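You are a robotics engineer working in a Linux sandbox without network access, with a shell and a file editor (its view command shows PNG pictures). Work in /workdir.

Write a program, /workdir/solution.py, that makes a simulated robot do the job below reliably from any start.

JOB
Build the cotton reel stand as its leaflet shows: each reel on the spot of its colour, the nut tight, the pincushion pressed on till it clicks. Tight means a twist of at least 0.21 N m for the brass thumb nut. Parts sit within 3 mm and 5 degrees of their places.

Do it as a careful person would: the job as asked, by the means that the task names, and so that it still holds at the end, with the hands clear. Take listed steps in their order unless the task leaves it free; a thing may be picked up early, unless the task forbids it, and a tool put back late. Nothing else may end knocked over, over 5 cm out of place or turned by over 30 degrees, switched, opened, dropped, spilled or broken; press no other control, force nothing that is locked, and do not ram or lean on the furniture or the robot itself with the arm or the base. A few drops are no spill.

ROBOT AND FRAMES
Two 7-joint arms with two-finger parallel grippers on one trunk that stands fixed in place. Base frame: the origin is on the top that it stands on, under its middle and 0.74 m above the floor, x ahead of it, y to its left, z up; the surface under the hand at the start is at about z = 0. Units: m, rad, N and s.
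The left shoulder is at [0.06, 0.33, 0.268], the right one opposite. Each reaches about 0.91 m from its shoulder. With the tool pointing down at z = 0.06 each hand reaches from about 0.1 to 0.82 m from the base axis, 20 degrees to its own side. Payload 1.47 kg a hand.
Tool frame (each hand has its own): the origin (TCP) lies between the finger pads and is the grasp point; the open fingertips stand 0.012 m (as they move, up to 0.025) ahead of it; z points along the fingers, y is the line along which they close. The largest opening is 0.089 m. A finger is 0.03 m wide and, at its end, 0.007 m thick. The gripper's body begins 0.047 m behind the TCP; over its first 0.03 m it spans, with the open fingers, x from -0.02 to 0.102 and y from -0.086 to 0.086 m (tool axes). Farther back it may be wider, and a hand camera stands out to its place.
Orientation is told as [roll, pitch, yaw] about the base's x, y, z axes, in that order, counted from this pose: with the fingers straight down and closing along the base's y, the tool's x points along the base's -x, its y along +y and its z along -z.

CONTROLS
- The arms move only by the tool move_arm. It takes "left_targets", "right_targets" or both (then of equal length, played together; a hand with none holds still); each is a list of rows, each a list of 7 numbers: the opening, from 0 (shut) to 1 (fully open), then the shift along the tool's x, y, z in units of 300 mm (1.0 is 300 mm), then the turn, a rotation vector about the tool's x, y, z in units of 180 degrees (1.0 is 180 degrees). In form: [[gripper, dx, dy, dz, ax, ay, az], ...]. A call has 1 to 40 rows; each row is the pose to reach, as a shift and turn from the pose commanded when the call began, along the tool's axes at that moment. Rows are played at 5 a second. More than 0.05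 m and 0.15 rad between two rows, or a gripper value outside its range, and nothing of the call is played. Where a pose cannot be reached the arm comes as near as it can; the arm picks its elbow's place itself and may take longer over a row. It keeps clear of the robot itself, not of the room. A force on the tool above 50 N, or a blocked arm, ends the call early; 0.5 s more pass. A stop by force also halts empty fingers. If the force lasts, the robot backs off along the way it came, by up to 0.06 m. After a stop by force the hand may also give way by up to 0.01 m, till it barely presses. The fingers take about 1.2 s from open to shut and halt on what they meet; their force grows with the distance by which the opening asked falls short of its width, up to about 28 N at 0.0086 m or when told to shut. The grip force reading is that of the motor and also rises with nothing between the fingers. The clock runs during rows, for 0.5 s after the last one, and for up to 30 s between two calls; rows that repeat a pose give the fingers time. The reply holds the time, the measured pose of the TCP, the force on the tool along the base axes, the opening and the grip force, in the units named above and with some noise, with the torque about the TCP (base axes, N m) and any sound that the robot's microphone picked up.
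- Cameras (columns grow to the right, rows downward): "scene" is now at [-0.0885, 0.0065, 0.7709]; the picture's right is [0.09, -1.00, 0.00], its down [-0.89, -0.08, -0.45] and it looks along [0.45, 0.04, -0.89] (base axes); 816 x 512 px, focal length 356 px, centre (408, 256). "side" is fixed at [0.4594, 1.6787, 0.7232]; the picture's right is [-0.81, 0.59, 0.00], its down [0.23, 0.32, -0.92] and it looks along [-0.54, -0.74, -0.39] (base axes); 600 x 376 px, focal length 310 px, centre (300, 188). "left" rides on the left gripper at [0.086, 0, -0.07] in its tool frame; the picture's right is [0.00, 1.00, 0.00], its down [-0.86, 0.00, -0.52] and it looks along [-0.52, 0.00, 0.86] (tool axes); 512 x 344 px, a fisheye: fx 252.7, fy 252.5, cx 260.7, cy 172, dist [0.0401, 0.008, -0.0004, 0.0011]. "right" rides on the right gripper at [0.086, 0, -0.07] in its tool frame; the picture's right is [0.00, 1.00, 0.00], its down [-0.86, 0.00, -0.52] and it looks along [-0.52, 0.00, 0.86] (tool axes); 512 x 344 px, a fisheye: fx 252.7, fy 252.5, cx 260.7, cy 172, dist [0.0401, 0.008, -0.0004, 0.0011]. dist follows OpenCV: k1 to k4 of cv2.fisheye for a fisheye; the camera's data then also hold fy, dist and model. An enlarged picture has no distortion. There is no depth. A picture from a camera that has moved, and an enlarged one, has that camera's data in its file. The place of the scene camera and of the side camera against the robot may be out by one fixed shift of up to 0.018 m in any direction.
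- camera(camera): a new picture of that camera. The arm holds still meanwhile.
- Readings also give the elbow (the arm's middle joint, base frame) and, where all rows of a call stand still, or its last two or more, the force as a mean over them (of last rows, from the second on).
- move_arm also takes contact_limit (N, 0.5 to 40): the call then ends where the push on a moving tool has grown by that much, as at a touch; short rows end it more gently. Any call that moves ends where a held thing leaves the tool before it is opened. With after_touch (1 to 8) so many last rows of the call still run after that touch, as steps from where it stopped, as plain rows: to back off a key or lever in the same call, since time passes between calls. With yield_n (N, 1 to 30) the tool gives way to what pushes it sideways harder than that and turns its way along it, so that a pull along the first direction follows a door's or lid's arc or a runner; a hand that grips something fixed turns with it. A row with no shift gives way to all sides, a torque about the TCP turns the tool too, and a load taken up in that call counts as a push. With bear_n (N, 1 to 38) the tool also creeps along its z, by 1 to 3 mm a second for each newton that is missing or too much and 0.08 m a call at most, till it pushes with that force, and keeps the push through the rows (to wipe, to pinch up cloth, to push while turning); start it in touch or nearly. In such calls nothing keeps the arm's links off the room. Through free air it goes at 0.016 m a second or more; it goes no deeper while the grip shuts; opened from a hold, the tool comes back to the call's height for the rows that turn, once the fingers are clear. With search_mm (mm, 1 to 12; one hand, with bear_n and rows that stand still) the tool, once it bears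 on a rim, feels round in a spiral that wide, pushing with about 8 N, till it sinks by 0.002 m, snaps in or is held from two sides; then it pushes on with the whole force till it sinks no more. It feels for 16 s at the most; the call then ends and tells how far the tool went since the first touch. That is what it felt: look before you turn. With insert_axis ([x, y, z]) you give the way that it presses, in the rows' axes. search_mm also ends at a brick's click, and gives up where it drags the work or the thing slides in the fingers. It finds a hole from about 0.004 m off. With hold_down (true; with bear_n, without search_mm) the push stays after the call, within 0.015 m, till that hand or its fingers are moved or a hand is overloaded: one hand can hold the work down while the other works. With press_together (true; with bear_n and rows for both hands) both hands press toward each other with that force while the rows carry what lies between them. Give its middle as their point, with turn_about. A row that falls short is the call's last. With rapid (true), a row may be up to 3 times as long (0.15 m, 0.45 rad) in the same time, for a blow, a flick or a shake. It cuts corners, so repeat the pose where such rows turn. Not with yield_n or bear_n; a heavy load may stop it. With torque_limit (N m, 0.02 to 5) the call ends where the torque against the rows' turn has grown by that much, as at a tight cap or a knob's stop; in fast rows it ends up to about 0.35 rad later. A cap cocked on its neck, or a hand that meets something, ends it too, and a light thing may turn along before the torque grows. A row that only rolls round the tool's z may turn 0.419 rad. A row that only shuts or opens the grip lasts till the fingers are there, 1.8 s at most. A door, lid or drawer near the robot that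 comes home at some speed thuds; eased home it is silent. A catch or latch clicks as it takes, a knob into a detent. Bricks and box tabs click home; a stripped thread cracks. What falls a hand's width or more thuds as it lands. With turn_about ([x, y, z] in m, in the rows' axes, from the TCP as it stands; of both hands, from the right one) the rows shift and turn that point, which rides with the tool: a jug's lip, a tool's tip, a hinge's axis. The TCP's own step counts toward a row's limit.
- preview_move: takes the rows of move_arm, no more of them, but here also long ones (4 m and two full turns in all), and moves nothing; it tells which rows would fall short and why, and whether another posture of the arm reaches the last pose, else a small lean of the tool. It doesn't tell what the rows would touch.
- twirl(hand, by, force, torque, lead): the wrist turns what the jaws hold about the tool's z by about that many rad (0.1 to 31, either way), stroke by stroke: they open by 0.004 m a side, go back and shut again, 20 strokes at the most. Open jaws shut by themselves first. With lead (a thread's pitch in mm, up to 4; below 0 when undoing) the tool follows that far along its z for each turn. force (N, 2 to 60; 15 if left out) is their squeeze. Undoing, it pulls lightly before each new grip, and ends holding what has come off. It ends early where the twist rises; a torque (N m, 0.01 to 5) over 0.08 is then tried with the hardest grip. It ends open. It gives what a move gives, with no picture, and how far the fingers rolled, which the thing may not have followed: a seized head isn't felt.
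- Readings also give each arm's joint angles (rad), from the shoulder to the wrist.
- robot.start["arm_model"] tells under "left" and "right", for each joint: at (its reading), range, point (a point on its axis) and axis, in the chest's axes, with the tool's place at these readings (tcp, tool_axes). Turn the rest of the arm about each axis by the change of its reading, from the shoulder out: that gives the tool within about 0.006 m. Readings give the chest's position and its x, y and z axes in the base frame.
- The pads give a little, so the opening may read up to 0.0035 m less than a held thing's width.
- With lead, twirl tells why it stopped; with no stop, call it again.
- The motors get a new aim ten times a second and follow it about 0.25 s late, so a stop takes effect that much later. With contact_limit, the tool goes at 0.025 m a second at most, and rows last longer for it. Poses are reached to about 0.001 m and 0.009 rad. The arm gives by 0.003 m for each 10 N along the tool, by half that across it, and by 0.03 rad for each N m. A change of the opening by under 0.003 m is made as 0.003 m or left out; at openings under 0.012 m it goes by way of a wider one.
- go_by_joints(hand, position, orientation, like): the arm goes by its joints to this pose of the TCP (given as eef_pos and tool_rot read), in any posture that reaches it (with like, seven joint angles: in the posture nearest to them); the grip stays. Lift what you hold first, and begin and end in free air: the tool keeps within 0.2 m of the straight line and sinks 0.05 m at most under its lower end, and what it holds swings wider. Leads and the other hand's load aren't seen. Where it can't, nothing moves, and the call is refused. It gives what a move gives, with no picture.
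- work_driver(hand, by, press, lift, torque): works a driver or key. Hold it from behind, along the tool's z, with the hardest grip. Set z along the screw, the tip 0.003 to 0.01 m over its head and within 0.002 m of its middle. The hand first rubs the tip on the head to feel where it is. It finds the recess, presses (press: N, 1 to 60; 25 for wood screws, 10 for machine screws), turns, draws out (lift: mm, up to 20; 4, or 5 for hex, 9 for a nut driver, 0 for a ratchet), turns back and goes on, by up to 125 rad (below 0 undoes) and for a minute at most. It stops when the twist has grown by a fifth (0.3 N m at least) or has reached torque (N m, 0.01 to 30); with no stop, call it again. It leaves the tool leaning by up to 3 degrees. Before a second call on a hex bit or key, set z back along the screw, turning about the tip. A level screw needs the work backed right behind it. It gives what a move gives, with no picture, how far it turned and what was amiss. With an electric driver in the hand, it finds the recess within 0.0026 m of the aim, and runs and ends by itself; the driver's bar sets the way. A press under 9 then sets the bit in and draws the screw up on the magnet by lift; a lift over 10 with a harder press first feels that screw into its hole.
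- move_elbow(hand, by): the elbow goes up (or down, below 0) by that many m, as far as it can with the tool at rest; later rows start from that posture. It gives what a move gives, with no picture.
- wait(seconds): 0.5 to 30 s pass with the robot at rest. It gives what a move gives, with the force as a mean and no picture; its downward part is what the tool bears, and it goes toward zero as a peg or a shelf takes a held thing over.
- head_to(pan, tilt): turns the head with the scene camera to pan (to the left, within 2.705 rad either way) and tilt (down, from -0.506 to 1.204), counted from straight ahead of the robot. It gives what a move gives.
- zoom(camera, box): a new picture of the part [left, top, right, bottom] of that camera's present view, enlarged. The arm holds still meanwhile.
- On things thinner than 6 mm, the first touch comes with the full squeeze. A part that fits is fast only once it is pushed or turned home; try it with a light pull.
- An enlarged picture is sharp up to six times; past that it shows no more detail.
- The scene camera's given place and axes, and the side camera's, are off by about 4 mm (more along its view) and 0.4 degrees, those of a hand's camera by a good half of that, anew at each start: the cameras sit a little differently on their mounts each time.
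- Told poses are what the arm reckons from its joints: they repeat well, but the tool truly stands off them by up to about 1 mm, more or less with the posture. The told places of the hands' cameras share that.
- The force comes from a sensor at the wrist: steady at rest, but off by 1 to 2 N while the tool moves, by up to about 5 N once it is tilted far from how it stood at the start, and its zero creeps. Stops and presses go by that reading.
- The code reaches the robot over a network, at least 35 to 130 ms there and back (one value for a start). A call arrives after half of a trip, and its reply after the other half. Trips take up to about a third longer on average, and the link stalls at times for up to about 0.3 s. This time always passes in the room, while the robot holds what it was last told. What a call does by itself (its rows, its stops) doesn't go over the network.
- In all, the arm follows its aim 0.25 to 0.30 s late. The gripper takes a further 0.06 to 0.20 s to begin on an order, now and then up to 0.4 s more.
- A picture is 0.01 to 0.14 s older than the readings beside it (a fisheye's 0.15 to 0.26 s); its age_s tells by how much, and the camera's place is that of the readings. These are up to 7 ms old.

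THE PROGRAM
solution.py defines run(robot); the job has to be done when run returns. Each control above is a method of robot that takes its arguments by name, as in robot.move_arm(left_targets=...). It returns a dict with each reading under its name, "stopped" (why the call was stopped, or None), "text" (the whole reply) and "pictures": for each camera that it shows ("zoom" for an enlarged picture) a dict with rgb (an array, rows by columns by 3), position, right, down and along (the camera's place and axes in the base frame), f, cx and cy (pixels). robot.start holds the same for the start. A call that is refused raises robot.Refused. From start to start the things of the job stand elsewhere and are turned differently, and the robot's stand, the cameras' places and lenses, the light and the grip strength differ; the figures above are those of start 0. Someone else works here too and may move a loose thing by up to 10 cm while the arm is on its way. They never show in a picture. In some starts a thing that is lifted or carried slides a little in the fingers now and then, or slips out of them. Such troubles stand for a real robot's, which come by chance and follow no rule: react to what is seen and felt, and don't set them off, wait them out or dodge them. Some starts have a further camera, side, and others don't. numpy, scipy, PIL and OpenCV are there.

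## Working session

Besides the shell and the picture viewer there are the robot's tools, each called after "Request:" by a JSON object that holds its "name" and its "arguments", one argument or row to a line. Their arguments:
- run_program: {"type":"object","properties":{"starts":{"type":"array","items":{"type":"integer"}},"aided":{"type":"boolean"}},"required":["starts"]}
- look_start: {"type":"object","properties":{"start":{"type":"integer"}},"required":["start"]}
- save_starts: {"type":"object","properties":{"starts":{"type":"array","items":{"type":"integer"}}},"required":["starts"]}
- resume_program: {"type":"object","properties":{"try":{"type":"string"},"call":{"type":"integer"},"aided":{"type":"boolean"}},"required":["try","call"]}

Start 0 reads:
time_s: 0.0
left_eef_pos: [0.4233, 0.1875, 0.3096]
left_tool_rot: [0.0, -0.002, 0.001]
left_force: [0.0, 0.0, 0.0]
left_ft_torque: [0.0, 0.0, 0.0]
left_opening: 0.0888
left_finger_force: 0.1
left_joint angles: [0.679, -0.314, -0.262, 2.115, -0.082, 1.332, -2.69]
left_elbow: [0.0351, 0.3669, 0.562]
right_eef_pos: [0.371, -0.1252, 0.353]
right_tool_rot: [0.0, 0.0, 0.002]
right_force: [0.0, 0.0, 0.0]
right_ft_torque: [0.0, 0.0, 0.0]
right_opening: 0.0888
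right_finger_force: 0.2
right_joint angles: [1.045, -0.387, -0.368, 2.037, -0.136, 1.47, -2.426]
right_elbow: [0.044, -0.3963, 0.5581]
chest position: [0.0001, -0.0, 0.2679]
chest axes: [[1.0, 0.0004, 0.0], [-0.0004, 1.0, 0.0], [0.0, 0.0, 1.0]]
head pan, tilt: [0.091, 1.101]
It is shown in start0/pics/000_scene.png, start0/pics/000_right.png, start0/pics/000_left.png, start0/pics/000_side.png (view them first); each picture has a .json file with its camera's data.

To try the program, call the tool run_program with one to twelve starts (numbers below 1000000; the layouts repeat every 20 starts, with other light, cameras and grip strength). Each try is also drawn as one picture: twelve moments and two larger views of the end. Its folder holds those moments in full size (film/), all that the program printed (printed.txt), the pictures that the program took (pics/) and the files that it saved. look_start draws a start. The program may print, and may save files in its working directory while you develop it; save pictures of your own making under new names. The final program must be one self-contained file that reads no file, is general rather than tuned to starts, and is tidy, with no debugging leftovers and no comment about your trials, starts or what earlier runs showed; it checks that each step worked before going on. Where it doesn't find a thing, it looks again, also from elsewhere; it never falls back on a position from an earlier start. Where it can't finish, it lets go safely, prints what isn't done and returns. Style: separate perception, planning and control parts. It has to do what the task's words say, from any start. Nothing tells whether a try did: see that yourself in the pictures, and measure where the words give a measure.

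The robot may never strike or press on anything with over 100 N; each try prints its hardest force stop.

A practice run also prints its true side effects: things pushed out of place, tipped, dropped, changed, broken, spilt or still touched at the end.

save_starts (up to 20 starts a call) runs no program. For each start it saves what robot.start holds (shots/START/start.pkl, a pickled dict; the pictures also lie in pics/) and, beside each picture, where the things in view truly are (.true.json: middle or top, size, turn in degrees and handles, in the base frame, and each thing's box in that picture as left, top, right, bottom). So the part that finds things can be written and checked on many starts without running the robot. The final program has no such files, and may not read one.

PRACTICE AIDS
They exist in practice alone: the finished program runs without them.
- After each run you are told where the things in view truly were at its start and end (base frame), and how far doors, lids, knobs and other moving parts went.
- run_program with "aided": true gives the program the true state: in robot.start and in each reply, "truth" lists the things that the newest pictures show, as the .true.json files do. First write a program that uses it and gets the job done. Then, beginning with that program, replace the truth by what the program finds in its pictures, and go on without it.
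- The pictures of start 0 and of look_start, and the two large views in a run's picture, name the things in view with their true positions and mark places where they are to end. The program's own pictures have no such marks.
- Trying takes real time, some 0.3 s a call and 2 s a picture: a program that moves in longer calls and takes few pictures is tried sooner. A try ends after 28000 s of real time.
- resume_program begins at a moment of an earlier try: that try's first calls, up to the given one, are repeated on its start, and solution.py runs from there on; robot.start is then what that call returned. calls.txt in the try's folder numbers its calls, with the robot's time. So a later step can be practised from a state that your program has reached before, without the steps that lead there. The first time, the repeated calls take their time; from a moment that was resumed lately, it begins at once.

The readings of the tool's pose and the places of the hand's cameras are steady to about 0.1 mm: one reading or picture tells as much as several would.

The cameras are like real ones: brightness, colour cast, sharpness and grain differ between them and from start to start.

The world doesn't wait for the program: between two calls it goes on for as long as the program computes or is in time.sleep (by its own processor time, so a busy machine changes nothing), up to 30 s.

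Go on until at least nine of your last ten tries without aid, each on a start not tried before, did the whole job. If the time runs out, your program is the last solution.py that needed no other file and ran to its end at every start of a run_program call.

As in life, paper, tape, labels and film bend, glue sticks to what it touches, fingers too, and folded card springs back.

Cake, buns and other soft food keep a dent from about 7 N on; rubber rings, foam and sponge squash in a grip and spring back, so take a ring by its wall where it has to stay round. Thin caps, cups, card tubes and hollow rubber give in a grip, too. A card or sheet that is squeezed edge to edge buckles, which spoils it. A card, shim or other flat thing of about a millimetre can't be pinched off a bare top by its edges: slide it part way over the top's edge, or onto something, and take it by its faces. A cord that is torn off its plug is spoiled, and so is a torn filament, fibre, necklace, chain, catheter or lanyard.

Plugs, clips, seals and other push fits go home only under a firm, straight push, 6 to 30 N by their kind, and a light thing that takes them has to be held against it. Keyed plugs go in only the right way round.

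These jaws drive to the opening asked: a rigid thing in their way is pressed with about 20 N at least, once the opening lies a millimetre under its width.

```bash
cd /workdir; ls -laR . | head -50; nproc; free -g; python3 -c "import cv2, scipy, numpy; print(cv2.__version__, scipy.__version__, numpy.__version__)"; for f in start0/pics/*.json; do echo $f; cat $f; echo; done
```

```text
.:
total 16
drwxr-xr-x  4 agent agent 4096 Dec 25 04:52 .
drwxr-xr-x 22 root  root  4096 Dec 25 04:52 ..
drwxr-xr-x  2 agent agent 4096 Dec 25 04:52 pics
drwxr-xr-x  3 agent agent 4096 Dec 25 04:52 start0

./pics:
total 8
drwxr-xr-x 2 agent agent 4096 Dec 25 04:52 .
drwxr-xr-x 4 agent agent 4096 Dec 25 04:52 ..

./start0:
total 12
drwxr-xr-x 3 agent agent 4096 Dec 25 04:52 .
drwxr-xr-x 4 agent agent 4096 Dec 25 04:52 ..
drwxr-xr-x 2 agent agent 4096 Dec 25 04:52 pics

./start0/pics:
total 1476
drwxr-xr-x 2 agent agent   4096 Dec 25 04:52 .
drwxr-xr-x 3 agent agent   4096 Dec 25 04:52 ..
-rw-r--r-- 1 agent agent    266 Jan  1  1970 000_left.json
-rw-r--r-- 1 agent agent 284384 Jan  1  1970 000_left.png
-rw-r--r-- 1 agent agent    270 Jan  1  1970 000_right.json
-rw-r--r-- 1 agent agent 261600 Jan  1  1970 000_right.png
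-rw-r--r-- 1 agent agent    199 Jan  1  1970 000_scene.json
-rw-r--r-- 1 agent agent 589823 Jan  1  1970 000_scene.png
-rw-r--r-- 1 agent agent    195 Jan  1  1970 000_side.json
-rw-r--r-- 1 agent agent 346542 Jan  1  1970 000_side.png
2
               total        used        free      shared  buff/cache   available
Mem:               3           0           3           0           0           3
Swap:              0           0           0
4.12.0 1.16.1 2.3.5
start0/pics/000_left.json
{"position": [0.3378, 0.1868, 0.38], "right": [-0.0006, 1.0, -0.001], "down": [0.855, 0.001, 0.5187], "along": [0.5187, -0.0005, -0.855], "f": 252.7, "cx": 260.7, "cy": 172.0, "fy": 252.5, "dist": [0.0401, 0.008, -0.0004, 0.0011], "model": "fisheye", "age_s": 0.171}
start0/pics/000_right.json
{"position": [0.2849, -0.1257, 0.4227], "right": [0.0005, 1.0, 0.0002], "down": [0.8554, -0.0005, 0.518], "along": [0.518, -0.0002, -0.8554], "f": 252.7, "cx": 260.7, "cy": 172.0, "fy": 252.5, "dist": [0.0401, 0.008, -0.0004, 0.0011], "model": "fisheye", "age_s": 0.231}
start0/pics/000_scene.json
{"position": [-0.0885, 0.0065, 0.7709], "right": [0.0914, -0.9958, 0.0], "down": [-0.8879, -0.0815, -0.4527], "along": [0.4508, 0.0414, -0.8916], "f": 355.7, "cx": 408.0, "cy": 256.0, "age_s": 0.117}
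start0/pics/000_side.json
{"position": [0.4594, 1.6787, 0.7232], "right": [-0.8063, 0.5915, 0.0], "down": [0.2318, 0.316, -0.92], "along": [-0.5442, -0.7418, -0.3919], "f": 309.5, "cx": 300.0, "cy": 188.0, "age_s": 0.122}
```

View /workdir/start0/pics/000_scene.png

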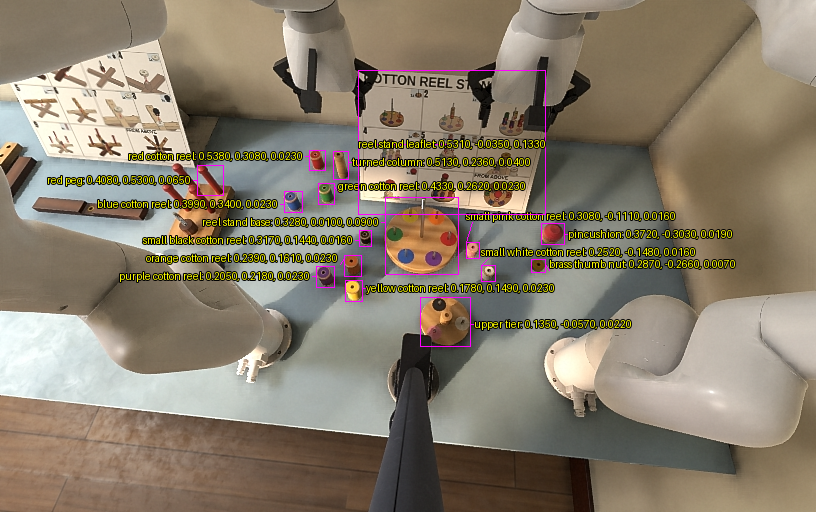

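View /workdir/start0/pics/000_right.png

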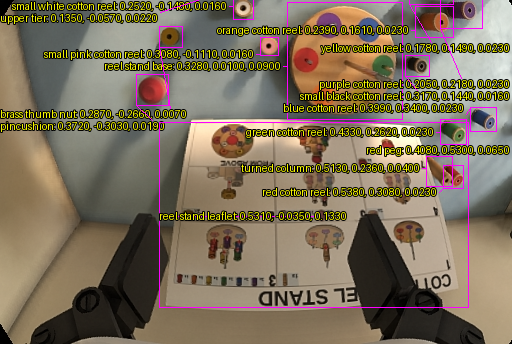

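View /workdir/start0/pics/000_left.png

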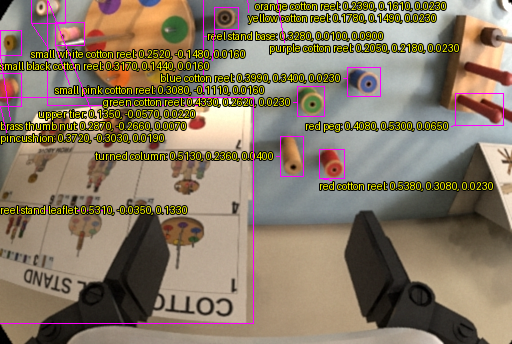

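View /workdir/start0/pics/000_side.png

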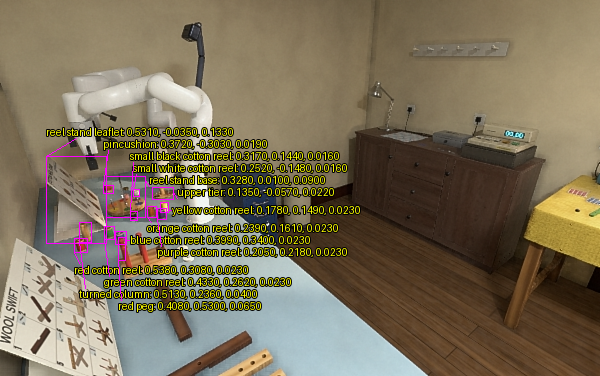

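Request:
{"name": "save_starts", "arguments": {
  "starts": [0,1,2,3,4,5,6,7,8,9,10,11,12,13,14,15,16,17,18,19]
}}

```text
shots/0: start.pkl, pics/000_scene.true.json, pics/000_right.true.json, pics/000_left.true.json, pics/000_side.true.json
shots/1: start.pkl, pics/000_scene.true.json, pics/000_right.true.json, pics/000_left.true.json, pics/000_side.true.json
shots/2: start.pkl, pics/000_scene.true.json, pics/000_right.true.json, pics/000_left.true.json, pics/000_side.true.json
shots/3: start.pkl, pics/000_scene.true.json, pics/000_right.true.json, pics/000_left.true.json, pics/000_side.true.json
shots/4: start.pkl, pics/000_scene.true.json, pics/000_right.true.json, pics/000_left.true.json, pics/000_side.true.json
shots/5: start.pkl, pics/000_scene.true.json, pics/000_right.true.json, pics/000_left.true.json, pics/000_side.true.json
shots/6: start.pkl, pics/000_scene.true.json, pics/000_right.true.json, pics/000_left.true.json, pics/000_side.true.json
shots/7: start.pkl, pics/000_scene.true.json, pics/000_right.true.json, pics/000_left.true.json, pics/000_side.true.json
shots/8: start.pkl, pics/000_scene.true.json, pics/000_right.true.json, pics/000_left.true.json, pics/000_side.true.json
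shots/9: start.pkl, pics/000_scene.true.json, pics/000_right.true.json, pics/000_left.true.json, pics/000_side.true.json
shots/10: start.pkl, pics/000_scene.true.json, pics/000_right.true.json, pics/000_left.true.json, pics/000_side.true.json
shots/11: start.pkl, pics/000_scene.true.json, pics/000_right.true.json, pics/000_left.true.json, pics/000_side.true.json
shots/12: start.pkl, pics/000_scene.true.json, pics/000_right.true.json, pics/000_left.true.json, pics/000_side.true.json
shots/13: start.pkl, pics/000_scene.true.json, pics/000_right.true.json, pics/000_left.true.json, pics/000_side.true.json
shots/14: start.pkl, pics/000_scene.true.json, pics/000_right.true.json, pics/000_left.true.json, pics/000_side.true.json
shots/15: start.pkl, pics/000_scene.true.json, pics/000_right.true.json, pics/000_left.true.json, pics/000_side.true.json
shots/16: start.pkl, pics/000_scene.true.json, pics/000_right.true.json, pics/000_left.true.json, pics/000_side.true.json
shots/17: start.pkl, pics/000_scene.true.json, pics/000_right.true.json, pics/000_left.true.json, pics/000_side.true.json
shots/18: start.pkl, pics/000_scene.true.json, pics/000_right.true.json, pics/000_left.true.json, pics/000_side.true.json
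shots/19: start.pkl, pics/000_scene.true.json, pics/000_right.true.json, pics/000_left.true.json, pics/000_side.true.json
```

```bash
cd /workdir; ls shots/0 shots/0/pics; python3 -c "
import json,pickle
d=json.load(open('shots/0/pics/000_scene.true.json'))
print(type(d))
for t in (d if isinstance(d,list) else d.items()): print(t)
s=pickle.load(open('shots/0/start.pkl','rb'))
for k,v in s.items():
    if k=='pictures':
        for c,p in v.items(): print(c,{a:(b if a!='rgb' else b.shape) for a,b in p.items()})
    else: print(k,v)
"
```

```text
shots/0:
pics
start.pkl

shots/0/pics:
000_left.json
000_left.png
000_left.true.json
000_right.json
000_right.png
000_right.true.json
000_scene.json
000_scene.png
000_scene.true.json
000_side.json
000_side.png
000_side.true.json
<class 'dict'>
('time_s', 0.0)
('things', [{'name': 'reel stand base', 'centre': [0.328, 0.01, 0.09], 'size': [0.176, 0.176, 0.179], 'yaw': -90.0, 'tilt': 0, 'foot_top_z': [0.0, 0.179], 'box': [385, 197, 458, 274]}, {'name': 'red cotton reel', 'centre': [0.538, 0.308, 0.023], 'size': [0.032, 0.032, 0.045], 'yaw': 118.0, 'tilt': 0, 'foot_top_z': [0.0, 0.045], 'box': [309, 150, 325, 170]}, {'name': 'orange cotton reel', 'centre': [0.239, 0.161, 0.023], 'size': [0.032, 0.032, 0.045], 'yaw': 82.0, 'tilt': 0, 'foot_top_z': [0.0, 0.045], 'box': [344, 255, 361, 276]}, {'name': 'yellow cotton reel', 'centre': [0.178, 0.149, 0.023], 'size': [0.032, 0.032, 0.045], 'yaw': -92.0, 'tilt': 0, 'foot_top_z': [0.0, 0.045], 'box': [345, 280, 362, 301]}, {'name': 'green cotton reel', 'centre': [0.433, 0.262, 0.023], 'size': [0.032, 0.032, 0.045], 'yaw': -12.0, 'tilt': 0, 'foot_top_z': [0.0, 0.045], 'box': [318, 183, 334, 204]}, {'name': 'blue cotton reel', 'centre': [0.399, 0.34, 0.023], 'size': [0.032, 0.032, 0.045], 'yaw':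 106.0, 'tilt': 0, 'foot_top_z': [0.0, 0.045], 'box': [284, 191, 302, 212]}, {'name': 'purple cotton reel', 'centre': [0.205, 0.218, 0.023], 'size': [0.032, 0.032, 0.045], 'yaw': 113.0, 'tilt': 0, 'foot_top_z': [0.0, 0.045], 'box': [316, 266, 334, 287]}, {'name': 'small white cotton reel', 'centre': [0.252, -0.148, 0.016], 'size': [0.026, 0.026, 0.032], 'yaw': 126.0, 'tilt': 0, 'foot_top_z': [0.0, 0.032], 'box': [481, 265, 495, 281]}, {'name': 'small black cotton reel', 'centre': [0.317, 0.144, 0.016], 'size': [0.026, 0.026, 0.032], 'yaw': -45.0, 'tilt': 0, 'foot_top_z': [0.0, 0.032], 'box': [359, 230, 371, 246]}, {'name': 'small pink cotton reel', 'centre': [0.308, -0.111, 0.016], 'size': [0.026, 0.026, 0.032], 'yaw': 3.0, 'tilt': 0, 'foot_top_z': [0.0, 0.032], 'box': [466, 242, 479, 258]}, {'name': 'turned column', 'centre': [0.513, 0.236, 0.04], 'size': [0.026, 0.026, 0.08], 'yaw': 107.0, 'tilt': 0, 'foot_top_z': [0.0, 0.08], 'box': [333, 151, 348, 179]}, {'name': 'upper tier', 'centre': [0.135, -0.057, 0.022], 'size': [0.108, 0.105, 0.044], 'yaw': -126.0, 'tilt': 0, 'foot_top_z': [0.0, 0.044], 'box': [420, 297, 470, 346]}, {'name': 'brass thumb nut', 'centre': [0.287, -0.266, 0.007], 'size': [0.03, 0.03, 0.014], 'yaw': 40.0, 'tilt': 0, 'foot_top_z': [0.0, 0.014], 'box': [531, 259, 545, 272]}, {'name': 'pincushion', 'centre': [0.372, -0.303, 0.019], 'size': [0.048, 0.048, 0.038], 'yaw': 131.0, 'tilt': 0, 'foot_top_z': [0.0, 0.038], 'box': [541, 223, 564, 244]}, {'name': 'reel stand leaflet', 'centre': [0.531, -0.035, 0.133], 'size': [0.42, 0.193, 0.265], 'yaw': -90.0, 'tilt': 0, 'foot_top_z': [0.0, 0.265], 'box': [358, 70, 545, 214]}, {'name': 'red peg', 'centre': [0.408, 0.53, 0.065], 'size': [0.022, 0.022, 0.11], 'yaw': 90.0, 'tilt': 0, 'foot_top_z': [0.01, 0.12], 'box':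 [197, 165, 223, 195]}])
stopped None
text time_s: 0.0
left_eef_pos: [0.4233, 0.1875, 0.3096]
left_tool_rot: [0.0, -0.002, 0.001]
left_force: [0.0, 0.0, 0.0]
left_ft_torque: [0.0, 0.0, 0.0]
left_opening: 0.0888
left_finger_force: 0.1
left_joint angles: [0.679, -0.314, -0.262, 2.115, -0.082, 1.332, -2.69]
left_elbow: [0.0351, 0.3669, 0.562]
right_eef_pos: [0.371, -0.1252, 0.353]
right_tool_rot: [0.0, 0.0, 0.002]
right_force: [0.0, 0.0, 0.0]
right_ft_torque: [0.0, 0.0, 0.0]
right_opening: 0.0888
right_finger_force: 0.2
right_joint angles: [1.045, -0.387, -0.368, 2.037, -0.136, 1.47, -2.426]
right_elbow: [0.044, -0.3963, 0.5581]
chest position: [0.0001, -0.0, 0.2679]
chest axes: [[1.0, 0.0004, 0.0], [-0.0004, 1.0, 0.0], [0.0, 0.0, 1.0]]
head pan, tilt: [0.091, 1.101]
time_s 0.0
left_eef_pos [0.4233, 0.1875, 0.3096]
left_tool_rot [0.0, -0.002, 0.001]
left_force [0.0, 0.0, 0.0]
left_ft_torque [0.0, 0.0, 0.0]
left_opening 0.0888
left_finger_force 0.1
left_joint angles [0.679, -0.314, -0.262, 2.115, -0.082, 1.332, -2.69]
left_elbow [0.0351, 0.3669, 0.562]
right_eef_pos [0.371, -0.1252, 0.353]
right_tool_rot [0.0, 0.0, 0.002]
right_force [0.0, 0.0, 0.0]
right_ft_torque [0.0, 0.0, 0.0]
right_opening 0.0888
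right_finger_force 0.2
right_joint angles [1.045, -0.387, -0.368, 2.037, -0.136, 1.47, -2.426]
right_elbow [0.044, -0.3963, 0.5581]
chest position [0.0001, -0.0, 0.2679]
chest axes [[1.0, 0.0004, 0.0], [-0.0004, 1.0, 0.0], [0.0, 0.0, 1.0]]
head pan, tilt [0.091, 1.101]
scene {'position': array([-0.0885,  0.0065,  0.7709]), 'right': array([ 0.0914, -0.9958,  0.    ]), 'down': array([-0.8879, -0.0815, -0.4527]), 'along': array([ 0.4508,  0.0414, -0.8916]), 'f': 355.7, 'cx': 408.0, 'cy': 256.0, 'age_s': 0.117, 'rgb': (512, 816, 3)}
right {'position': array([ 0.2849, -0.1257,  0.4227]), 'right': array([5.e-04, 1.e+00, 2.e-04]), 'down': array([ 8.554e-01, -5.000e-04,  5.180e-01]), 'along': array([ 5.180e-01, -2.000e-04, -8.554e-01]), 'f': 252.7, 'cx': 260.7, 'cy': 172.0, 'fy': 252.5, 'dist': array([ 0.0401,  0.008 , -0.0004,  0.0011]), 'model': 'fisheye', 'age_s': 0.231, 'rgb': (344, 512, 3)}
left {'position': array([0.3378, 0.1868, 0.38  ]), 'right': array([-6.e-04,  1.e+00, -1.e-03]), 'down': array([0.855 , 0.001 , 0.5187]), 'along': array([ 5.187e-01, -5.000e-04, -8.550e-01]), 'f': 252.7, 'cx': 260.7, 'cy': 172.0, 'fy': 252.5, 'dist': array([ 0.0401,  0.008 , -0.0004,  0.0011]), 'model': 'fisheye', 'age_s': 0.171, 'rgb': (344, 512, 3)}
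side {'position': array([0.4594, 1.6787, 0.7232]), 'right': array([-0.8063,  0.5915,  0.    ]), 'down': array([ 0.2318,  0.316 , -0.92  ]), 'along': array([-0.5442, -0.7418, -0.3919]), 'f': 309.5, 'cx': 300.0, 'cy': 188.0, 'age_s': 0.122, 'rgb': (376, 600, 3)}
arm_model {'left': {'at': [0.67963, -0.31416, -0.26197, 2.11464, -0.08273, 1.33099, -2.69025], 'range': [[-3.05433, 3.05433], [-2.02458, 2.05949], [-3.05433, 3.05433], [-0.05236, 3.15905], [-3.05433, 3.05433], [-1.65806, 3.10669], [-3.05433, 3.05433]], 'point': [[0.06, 0.33, 0.0], [0.06, 0.33, 0.0], [-0.0104, 0.3869, 0.2787], [0.0356, 0.3672, 0.2944], [0.3546, 0.2204, 0.2884], [0.3546, 0.2204, 0.2884], [0.4231, 0.1873, 0.1915]], 'axis': [[0.0, 0.0, -1.0], [0.6285, 0.7778, 0.0], [0.2404, -0.1943, -0.951], [0.4155, 0.9061, -0.08], [-0.8751, 0.4222, 0.2366], [0.4346, 0.9006, 0.0002], [-0.001, 0.0003, 1.0]], 'slides': [False, False, False, False, False, False, False], 'tcp': [0.4233, 0.1873, 0.0417], 'tool_axes': [[-1.0, -0.0017, -0.001], [-0.0017, 1.0, -0.0003], [0.001, -0.0003, -1.0]]}, 'right': {'at': [1.04545, -0.38676, -0.36861, 2.03593, -0.13683, 1.46904, -2.42636], 'range': [[-3.05433, 3.05433], [-2.02458, 2.05949], [-3.05433, 3.05433], [-0.05236, 3.15905], [-3.05433, 3.05433], [-1.65806, 3.10669], [-3.05433, 3.05433]], 'point': [[0.06, -0.33, 0.0], [0.06, -0.33, 0.0], [0.0046, -0.4256, 0.2714], [0.0437, -0.3958, 0.2899], [0.3136, -0.1751, 0.3317], [0.3136, -0.1751, 0.3317], [0.371, -0.1252, 0.2347]], 'axis': [[0.0, 0.0, 1.0], [-0.8652, 0.5015, 0.0], [-0.1891, -0.3263, 0.9262], [-0.6397, 0.7565, 0.1359], [0.7507, 0.6529, -0.101], [-0.6563, 0.7545, 0.0001], [0.0003, 0.0004, -1.0]], 'slides': [False, False, False, False, False, False, False], 'tcp': [0.371, -0.1251, 0.0849], 'tool_axes': [[-1.0, -0.0006, -0.0003],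 [-0.0006, 1.0, 0.0004], [0.0003, 0.0004, -1.0]]}}
```

View /workdir/shots/0/pics/000_scene.png

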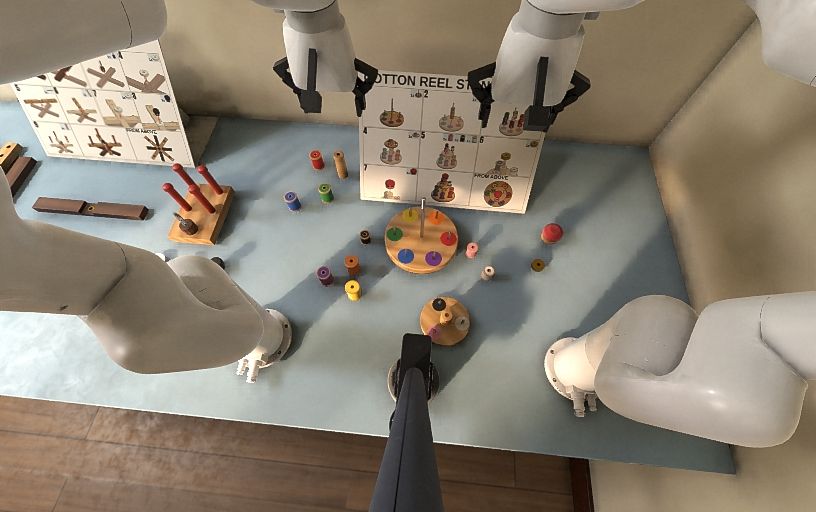

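```bash
cd /workdir; python3 -c "
import json,pickle,glob
for s in range(20):
    T={}
    for f in glob.glob(f'shots/{s}/pics/*.true.json'):
        for t in json.load(open(f))['things']: T[t['name']]=t
    st=pickle.load(open(f'shots/{s}/start.pkl','rb'))
    print('---',s,st['left_eef_pos'],st['right_eef_pos'],st['head pan, tilt'],st['chest position'],list(st['pictures']),st['pictures']['scene']['position'],st['pictures']['scene']['f'])
    print('; '.join(f\"{n.replace(' cotton reel','')} {t['centre'][0]:.2f},{t['centre'][1]:.2f}\" + ('' if t['tilt']==0 else ' TILT%s'%t['tilt']) for n,t in T.items()))
"
python3 -c "
import cv2,numpy as np
for k in range(4):
    ims=[cv2.imread(f'shots/{s}/pics/000_scene.png') for s in range(k*6,min(20,k*6+6))]
    ims=[cv2.resize(i,(816,512)) for i in ims]
    while len(ims)<6: ims.append(ims[0]*0)
    cv2.imwrite(f'/workdir/pics/m{k}.png',np.vstack([np.hstack(ims[i:i+2]) for i in (0,2,4)]))
"
```

```text
--- 0 [0.4233, 0.1875, 0.3096] [0.371, -0.1252, 0.353] [0.091, 1.101] [0.0001, -0.0, 0.2679] ['scene', 'right', 'left', 'side'] [-0.0885  0.0065  0.7709] 355.7
reel stand base 0.33,0.01; red 0.54,0.31; orange 0.24,0.16; yellow 0.18,0.15; green 0.43,0.26; blue 0.40,0.34; purple 0.20,0.22; small white 0.25,-0.15; small black 0.32,0.14; small pink 0.31,-0.11; turned column 0.51,0.24; upper tier 0.14,-0.06; brass thumb nut 0.29,-0.27; pincushion 0.37,-0.30; reel stand leaflet 0.53,-0.04; red peg 0.41,0.53
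--- 1 [0.4629, -0.0091, 0.3454] [0.3904, -0.3643, 0.2778] [-0.365, 1.044] [-0.0002, -0.0, 0.268] ['scene', 'right', 'left', 'side'] [-0.0884 -0.0274  0.7752] 369.2
reel stand base 0.36,-0.18; red 0.36,0.05; orange 0.39,0.16; yellow 0.21,0.10; green 0.27,0.12; blue 0.37,0.24; purple 0.19,-0.15; small white 0.18,-0.34; small black 0.25,-0.32; small pink 0.19,-0.23; turned column 0.45,-0.00; upper tier 0.25,-0.46; brass thumb nut 0.24,-0.03; pincushion 0.44,-0.40; reel stand leaflet 0.60,-0.12
--- 2 [0.4191, 0.1962, 0.2942] [0.4414, -0.1377, 0.2514] [0.129, 1.11] [-0.0001, -0.0, 0.2679] ['scene', 'right', 'left', 'side'] [-0.0897  0.0092  0.7703] 317.1
reel stand base 0.35,0.04; red 0.32,0.27; orange 0.54,0.22; yellow 0.15,0.23; green 0.12,0.10; blue 0.15,-0.07; purple 0.23,0.35; small white 0.42,-0.28; small black 0.23,0.01; small pink 0.09,-0.19; turned column 0.39,0.24; upper tier 0.28,-0.15; brass thumb nut 0.47,-0.36; pincushion 0.42,-0.19; reel stand leaflet 0.58,-0.03; red peg 0.41,0.53
--- 3 [0.434, 0.1595, 0.2897] [0.409, -0.2165, 0.285] [-0.161, 1.082] [0.0002, -0.0003, 0.2681] ['scene', 'right', 'left', 'side'] [-0.0876 -0.0117  0.7722] 338.3
reel stand base 0.38,0.00; red 0.35,0.24; orange 0.34,0.13; yellow 0.13,0.16; green 0.47,0.30; blue 0.51,0.23; purple 0.24,0.24; small white 0.27,-0.33; small black 0.50,0.04; small pink 0.20,-0.04; turned column 0.12,0.23; upper tier 0.30,-0.17; brass thumb nut 0.24,-0.43; pincushion 0.44,-0.38; reel stand leaflet 0.63,-0.07; red peg 0.46,0.48
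--- 4 [0.4627, -0.0096, 0.2706] [0.3831, -0.4119, 0.3375] [-0.311, 1.077] [-0.0001, -0.0001, 0.268] ['scene', 'right', 'left', 'side'] [-0.0898 -0.0226  0.7727] 333.1
reel stand base 0.42,-0.12; red 0.39,0.18; orange 0.19,0.04; yellow 0.48,0.04; green 0.13,0.20; blue 0.33,0.01; purple 0.26,-0.08; small white 0.20,-0.45; small black 0.29,-0.30; small pink 0.36,-0.31; turned column 0.21,0.17; upper tier 0.14,-0.09; brass thumb nut 0.23,-0.54; pincushion 0.47,-0.28; reel stand leaflet 0.63,-0.04; red peg 0.46,0.38
--- 5 [0.384, 0.2574, 0.3284] [0.4391, -0.1467, 0.2801] [0.229, 1.11] [0.0001, 0.0, 0.268] ['scene', 'right', 'left', 'side'] [-0.0909  0.016   0.7703] 364.8
reel stand base 0.28,0.06; red 0.16,0.27; orange 0.47,0.03; yellow 0.40,0.22; green 0.46,0.12; blue 0.41,0.36; purple 0.46,0.20; small white 0.26,-0.14; small black 0.12,0.04; small pink 0.18,-0.21; turned column 0.23,0.36; upper tier 0.47,-0.21; brass thumb nut 0.46,-0.10; pincushion 0.32,-0.28; reel stand leaflet 0.63,0.09; red peg 0.40,0.58
--- 6 [0.4706, 0.243, 0.2501] [0.4331, -0.1624, 0.2523] [-0.065, 1.122] [0.0002, -0.0001, 0.268] ['scene', 'right', 'left', 'side'] [-0.0903 -0.0046  0.7693] 335.8
reel stand base 0.19,0.01; red 0.25,0.36; orange 0.36,0.36; yellow 0.41,0.18; green 0.30,0.21; blue 0.39,0.31; purple 0.24,0.24; small white 0.40,-0.35; small black 0.35,0.08; small pink 0.43,-0.41; turned column 0.48,0.09; upper tier 0.44,-0.14; brass thumb nut 0.43,0.03; pincushion 0.23,-0.26; reel stand leaflet 0.63,0.19; red peg 0.46,0.58
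--- 7 [0.3448, 0.1859, 0.3413] [0.3769, -0.1065, 0.3032] [0.042, 1.093] [0.0001, 0.0001, 0.268] ['scene', 'right', 'left', 'side'] [-0.0876  0.003   0.7715] 401.5
reel stand base 0.36,0.06; red 0.10,0.06; orange 0.41,0.24; yellow 0.30,0.24; green 0.27,-0.09; blue 0.21,0.12; purple 0.49,0.29; small white 0.13,-0.18; small black 0.28,-0.19; small pink 0.29,-0.31; turned column 0.37,0.32; upper tier 0.38,-0.18; brass thumb nut 0.35,-0.28; pincushion 0.44,-0.29; reel stand leaflet 0.58,0.03; red peg 0.35,0.53
--- 8 [0.3638, 0.1449, 0.3519] [0.4448, -0.1286, 0.2537] [0.155, 1.1] [-0.0, 0.0001, 0.268] ['scene', 'right', 'left', 'side'] [-0.089   0.0111  0.771 ] 318.4
reel stand base 0.34,-0.02; red 0.40,0.38; orange 0.29,0.15; yellow 0.28,0.35; green 0.41,0.11; blue 0.19,-0.20; purple 0.48,0.09; small white 0.26,-0.15; small black 0.40,-0.32; small pink 0.20,0.07; turned column 0.48,0.24; upper tier 0.42,-0.20; brass thumb nut 0.41,-0.37; pincushion 0.12,-0.12; reel stand leaflet 0.63,-0.04; red peg 0.40,0.48
--- 9 [0.4333, 0.1646, 0.2465] [0.43, -0.1713, 0.2668] [0.099, 1.054] [0.0001, -0.0001, 0.2684] ['scene', 'right', 'left', 'side'] [-0.0846  0.0074  0.7743] 357.9
reel stand base 0.38,0.06; red 0.20,0.09; orange 0.36,0.36; yellow 0.20,0.18; green 0.46,0.39; blue 0.47,-0.10; purple 0.25,0.02; small white 0.49,-0.21; small black 0.17,-0.04; small pink 0.25,-0.23; turned column 0.46,0.25; upper tier 0.34,-0.12; brass thumb nut 0.23,-0.07; pincushion 0.52,-0.30; reel stand leaflet 0.63,0.06
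--- 10 [0.4629, -0.011, 0.3248] [0.1869, -0.7101, 0.2749] [-0.483, 0.969] [-0.0, -0.0002, 0.268] ['scene', 'right', 'left', 'side'] [-0.087  -0.0383  0.7811] 369.9
reel stand base 0.29,-0.32; red 0.46,-0.31; orange 0.48,-0.07; yellow 0.34,-0.05; green 0.31,-0.16; blue 0.54,0.01; purple 0.25,-0.12; small white 0.13,-0.46; small black 0.37,-0.65; small pink 0.55,-0.60; turned column 0.45,0.00; upper tier 0.36,-0.54; brass thumb nut 0.25,-0.63; pincushion 0.47,-0.66; red peg 0.40,0.23
--- 11 [0.5292, 0.0083, 0.2775] [0.3291, -0.4557, 0.3553] [-0.171, 1.087] [-0.0, -0.0002, 0.2681] ['scene', 'right', 'left', 'side'] [-0.0881 -0.0125  0.7719] 413.3
reel stand base 0.38,-0.11; red 0.39,0.25; orange 0.18,0.09; yellow 0.23,-0.02; green 0.11,0.07; blue 0.46,0.15; purple 0.35,0.12; small white 0.21,-0.16; small black 0.28,-0.23; small pink 0.12,-0.22; turned column 0.48,0.23; upper tier 0.40,-0.33; brass thumb nut 0.15,-0.47; pincushion 0.25,-0.44; reel stand leaflet 0.61,-0.16; red peg 0.46,0.38
--- 12 [0.4332, 0.1625, 0.2524] [0.4381, -0.1477, 0.2622] [0.086, 1.105] [0.0001, -0.0001, 0.268] ['scene', 'right', 'left', 'side'] [-0.0889  0.0062  0.7706] 316.7
reel stand base 0.22,0.03; red 0.23,0.26; orange 0.43,0.36; yellow 0.31,0.22; green 0.29,0.32; blue 0.42,0.02; purple 0.16,0.17; small white 0.46,-0.07; small black 0.41,-0.18; small pink 0.36,-0.11; turned column 0.37,0.37; upper tier 0.18,-0.23; brass thumb nut 0.40,-0.31; pincushion 0.34,-0.24; reel stand leaflet 0.62,0.07
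--- 13 [0.3931, 0.2439, 0.3101] [0.4326, -0.1649, 0.2719] [0.182, 1.045] [0.0001, -0.0, 0.268] ['scene', 'right', 'left', 'side'] [-0.0848  0.0138  0.775 ] 406.4
reel stand base 0.38,-0.03; red 0.36,0.35; orange 0.31,0.22; yellow 0.49,0.28; green 0.31,0.15; blue 0.40,0.29; purple 0.21,-0.05; small white 0.45,-0.20; small black 0.18,0.06; small pink 0.46,0.10; turned column 0.26,0.35; upper tier 0.33,-0.22; brass thumb nut 0.21,-0.12; pincushion 0.54,-0.27; reel stand leaflet 0.60,0.00; red peg 0.40,0.58
--- 14 [0.4625, -0.0196, 0.2723] [0.1865, -0.7101, 0.2697] [-0.363, 1.066] [-0.0001, 0.0, 0.2679] ['scene', 'right', 'left', 'side'] [-0.0901 -0.0265  0.7735] 317.6
reel stand base 0.25,-0.10; red 0.33,0.14; orange 0.34,0.09; yellow 0.16,0.14; green 0.47,0.07; blue 0.26,-0.27; purple 0.41,-0.25; small white 0.54,-0.49; small black 0.25,-0.59; small pink 0.40,-0.46; turned column 0.40,-0.10; upper tier 0.29,-0.41; brass thumb nut 0.18,-0.56; pincushion 0.41,-0.53; reel stand leaflet 0.56,-0.20; red peg 0.41,0.33
--- 15 [0.4182, 0.1989, 0.2574] [0.4291, -0.1733, 0.3049] [0.213, 1.098] [-0.0001, 0.0, 0.2681] ['scene', 'right', 'left', 'side'] [-0.0896  0.0151  0.7711] 332.4
reel stand base 0.41,0.02; red 0.24,0.09; orange 0.52,0.36; yellow 0.40,0.42; green 0.17,0.09; blue 0.20,0.41; purple 0.33,0.29; small white 0.29,-0.28; small black 0.14,0.19; small pink 0.36,-0.32; turned column 0.52,0.46; upper tier 0.13,-0.13; brass thumb nut 0.53,-0.22; pincushion 0.62,-0.25; reel stand leaflet 0.63,0.06; red peg 0.40,0.58
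--- 16 [0.3817, 0.0883, 0.2883] [0.4046, -0.2245, 0.3065] [-0.141, 1.044] [0.0001, 0.0001, 0.2679] ['scene', 'right', 'left', 'side'] [-0.0842 -0.0107  0.7752] 330.8
reel stand base 0.41,-0.04; red 0.24,-0.15; orange 0.50,0.37; yellow 0.31,0.32; green 0.41,0.24; blue 0.21,0.02; purple 0.29,0.17; small white 0.13,-0.10; small black 0.51,-0.36; small pink 0.42,-0.39; turned column 0.41,0.12; upper tier 0.38,-0.24; brass thumb nut 0.14,-0.24; pincushion 0.31,-0.44; reel stand leaflet 0.63,-0.04; red peg 0.40,0.48
--- 17 [0.3671, 0.282, 0.3069] [0.3904, -0.0286, 0.2924] [0.255, 1.107] [-0.0001, -0.0002, 0.2681] ['scene', 'right', 'left', 'side'] [-0.0911  0.0179  0.7705] 335.5
reel stand base 0.41,0.05; red 0.34,0.21; orange 0.60,0.39; yellow 0.33,0.46; green 0.42,0.20; blue 0.24,0.16; purple 0.46,0.38; small white 0.14,0.07; small black 0.24,-0.07; small pink 0.26,0.08; turned column 0.17,0.13; upper tier 0.13,-0.15; brass thumb nut 0.37,-0.29; pincushion 0.34,-0.11; reel stand leaflet 0.63,0.06; red peg 0.40,0.58
--- 18 [0.4716, 0.2811, 0.2621] [0.3866, -0.064, 0.3362] [0.138, 1.042] [-0.0001, 0.0, 0.2679] ['scene', 'right', 'left', 'side'] [-0.084   0.0106  0.7754] 406.5
reel stand base 0.35,0.10; red 0.24,0.30; orange 0.30,0.34; yellow 0.28,0.46; green 0.48,0.14; blue 0.42,0.30; purple 0.19,0.13; small white 0.17,-0.23; small black 0.31,-0.26; small pink 0.54,-0.28; turned column 0.57,0.36; upper tier 0.35,-0.17; brass thumb nut 0.21,-0.06; pincushion 0.43,-0.33; reel stand leaflet 0.61,0.08; red peg 0.46,0.58
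--- 19 [0.3812, 0.2619, 0.3007] [0.3778, -0.1033, 0.351] [-0.11, 1.096] [-0.0, 0.0002, 0.2681] ['scene', 'right', 'left', 'side'] [-0.0883 -0.0079  0.7713] 340.9
reel stand base 0.35,0.01; red 0.20,-0.04; orange 0.26,0.41; yellow 0.38,0.16; green 0.39,0.24; blue 0.31,0.18; purple 0.14,0.25; small white 0.38,-0.42; small black 0.32,-0.13; small pink 0.15,0.04; turned column 0.28,0.29; upper tier 0.36,-0.24; brass thumb nut 0.04,-0.22; pincushion 0.24,-0.38; reel stand leaflet 0.58,0.01; red peg 0.41,0.53
```

```bash
cd /workdir; cat > solution.py <<'EOF'
import numpy as np
def run(robot):
    r = robot.move_arm(left_targets=[[1,0,0.15*i,0,0,0,0] for i in range(1,4)], right_targets=[[1,0,-0.15*i,0,0,0,0] for i in range(1,6)][:3])
    r = robot.move_arm(right_targets=[[1,0,-0.15*i,0,0,0,0] for i in range(1,3)])
    print(r['text'], list(r['pictures']))
    robot.zoom(camera='scene', box=[350,60,560,220])
    for j in range(3):
        for i in range(3):
            robot.zoom(camera='scene', box=[355+60*i-5,80+42*j-5,355+60*i+70,80+42*j+50])
    robot.zoom(camera='scene', box=[370,190,480,280])
    robot.zoom(camera='scene', box=[400,280,500,360])
    robot.zoom(camera='scene', box=[460,210,580,290])
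    robot.zoom(camera='scene', box=[270,140,370,220])
EOF
```

```text
(no output)
```

Request:
{"name": "run_program", "arguments": {
  "starts": [0],
  "aided": true
}}

```text
start 0: the program ran to its end; ended at 6 s after 16 calls; force stops 0; side effects: none; picture: runs/002_start0/film.png
truly, at the start (base frame, m): reel stand base middle [0.328, 0.01, 0.09], turned -90.0 degrees; red cotton reel middle [0.538, 0.308, 0.023], turned 118.0 degrees; orange cotton reel middle [0.239, 0.161, 0.023], turned 82.0 degrees; yellow cotton reel middle [0.178, 0.149, 0.023], turned -92.0 degrees; green cotton reel middle [0.433, 0.262, 0.023], turned -12.0 degrees; blue cotton reel middle [0.399, 0.34, 0.023], turned 106.0 degrees; purple cotton reel middle [0.205, 0.218, 0.023], turned 113.0 degrees; small white cotton reel middle [0.252, -0.148, 0.016], turned 126.0 degrees; small black cotton reel middle [0.317, 0.144, 0.016], turned -45.0 degrees; small pink cotton reel middle [0.308, -0.111, 0.016], turned 3.0 degrees; turned column middle [0.513, 0.236, 0.04], turned 107.0 degrees; upper tier middle [0.135, -0.057, 0.022], turned -126.0 degrees; brass thumb nut middle [0.287, -0.266, 0.007], turned 40.0 degrees; pincushion middle [0.372, -0.303, 0.019], turned 131.0 degrees; reel stand leaflet middle [0.531, -0.035, 0.133], turned -90.0 degrees; red peg middle [0.408, 0.53, 0.065], turned 90.0 degrees
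truly, at the end (base frame, m): reel stand base middle [0.328, 0.01, 0.09], turned -90.0 degrees; red cotton reel middle [0.538, 0.308, 0.023], turned 118.0 degrees; orange cotton reel middle [0.239, 0.161, 0.023], turned 82.0 degrees; yellow cotton reel middle [0.178, 0.149, 0.023], turned -92.0 degrees; green cotton reel middle [0.433, 0.262, 0.023], turned -12.0 degrees; blue cotton reel middle [0.399, 0.34, 0.023], turned 106.0 degrees; purple cotton reel middle [0.205, 0.218, 0.023], turned 113.0 degrees; small white cotton reel middle [0.252, -0.148, 0.016], turned 126.0 degrees; small black cotton reel middle [0.317, 0.144, 0.016], turned -45.0 degrees; small pink cotton reel middle [0.308, -0.111, 0.016], turned 3.0 degrees; turned column middle [0.513, 0.236, 0.04], turned 107.0 degrees; upper tier middle [0.135, -0.057, 0.022], turned -126.0 degrees; brass thumb nut middle [0.287, -0.266, 0.007], turned 40.0 degrees; pincushion middle [0.372, -0.303, 0.019], turned 131.0 degrees; red peg middle [0.408, 0.53, 0.065], turned 90.0 degrees; red peg middle [0.351, 0.53, 0.065], turned 90.0 degrees
time_s: 3.2
left_eef_pos: [0.423, 0.3221, 0.3097]
left_tool_rot: [0.0, -0.002, 0.001]
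left_force: [-0.1, -0.3, 0.0]
left_ft_torque: [0.04, -0.01, 0.0]
left_opening: 0.0888
left_finger_force: 0.1
left_joint angles: [0.559, -0.443, -0.436, 2.19, -0.187, 1.361, -2.941]
left_elbow: [0.0018, 0.393, 0.553]
right_eef_pos: [0.3721, -0.3496, 0.3527]
right_tool_rot: [0.0, 0.0, 0.002]
right_force: [-0.1, -0.3, 0.2]
right_ft_torque: [0.04, -0.01, 0.0]
right_opening: 0.0888
right_finger_force: 0.1
right_joint angles: [0.838, -0.728, -0.588, 2.173, -0.379, 1.606, -2.78]
right_elbow: [-0.027, -0.47, 0.516]
right joints allow a turn about the tool's z of: [6.283, -1.396]
chest position: [0.0001, -0.0, 0.2679]
chest axes: [[1.0, 0.0, 0.0], [0.0, 1.0, 0.0], [0.0, 0.0, 1.0]]
head pan, tilt: [0.091, 1.101] []
```

```bash
cd /workdir; ls runs/002_start0 runs/002_start0/*; cat runs/002_start0/calls.txt
```

```text
runs/002_start0/calls.txt
runs/002_start0/film.png
runs/002_start0/printed.txt
runs/002_start0/solution.py

runs/002_start0:
calls.txt
film
film.png
pics
printed.txt
solution.py

runs/002_start0/film:
00_0s.png
01_0s.png
02_0s.png
03_5s.png
04_5s.png
05_5s.png
06_5s.png
07_5s.png
08_5s.png
09_6s.png
10_6s.png
11_6s.png

runs/002_start0/pics:
000_left.json
000_left.png
000_right.json
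000_right.png
000_scene.json
000_scene.png
000_side.json
000_side.png
003_zoom.json
003_zoom.png
004_zoom.json
004_zoom.png
005_zoom.json
005_zoom.png
006_zoom.json
006_zoom.png
007_zoom.json
007_zoom.png
008_zoom.json
008_zoom.png
009_zoom.json
009_zoom.png
010_zoom.json
010_zoom.png
011_zoom.json
011_zoom.png
012_zoom.json
012_zoom.png
013_zoom.json
013_zoom.png
015_zoom.json
015_zoom.png
016_zoom.json
016_zoom.png
017_zoom.json
017_zoom.png
1 1.4 s move_arm
2 3.2 s move_arm
3 3.4 s zoom
4 3.5 s zoom
5 3.7 s zoom
6 3.8 s zoom
7 4.0 s zoom
8 4.2 s zoom
9 4.4 s zoom
10 4.5 s zoom
11 4.7 s zoom
12 4.8 s zoom
13 5.0 s zoom
14 5.2 s zoom
15 5.4 s zoom
16 5.5 s zoom
```

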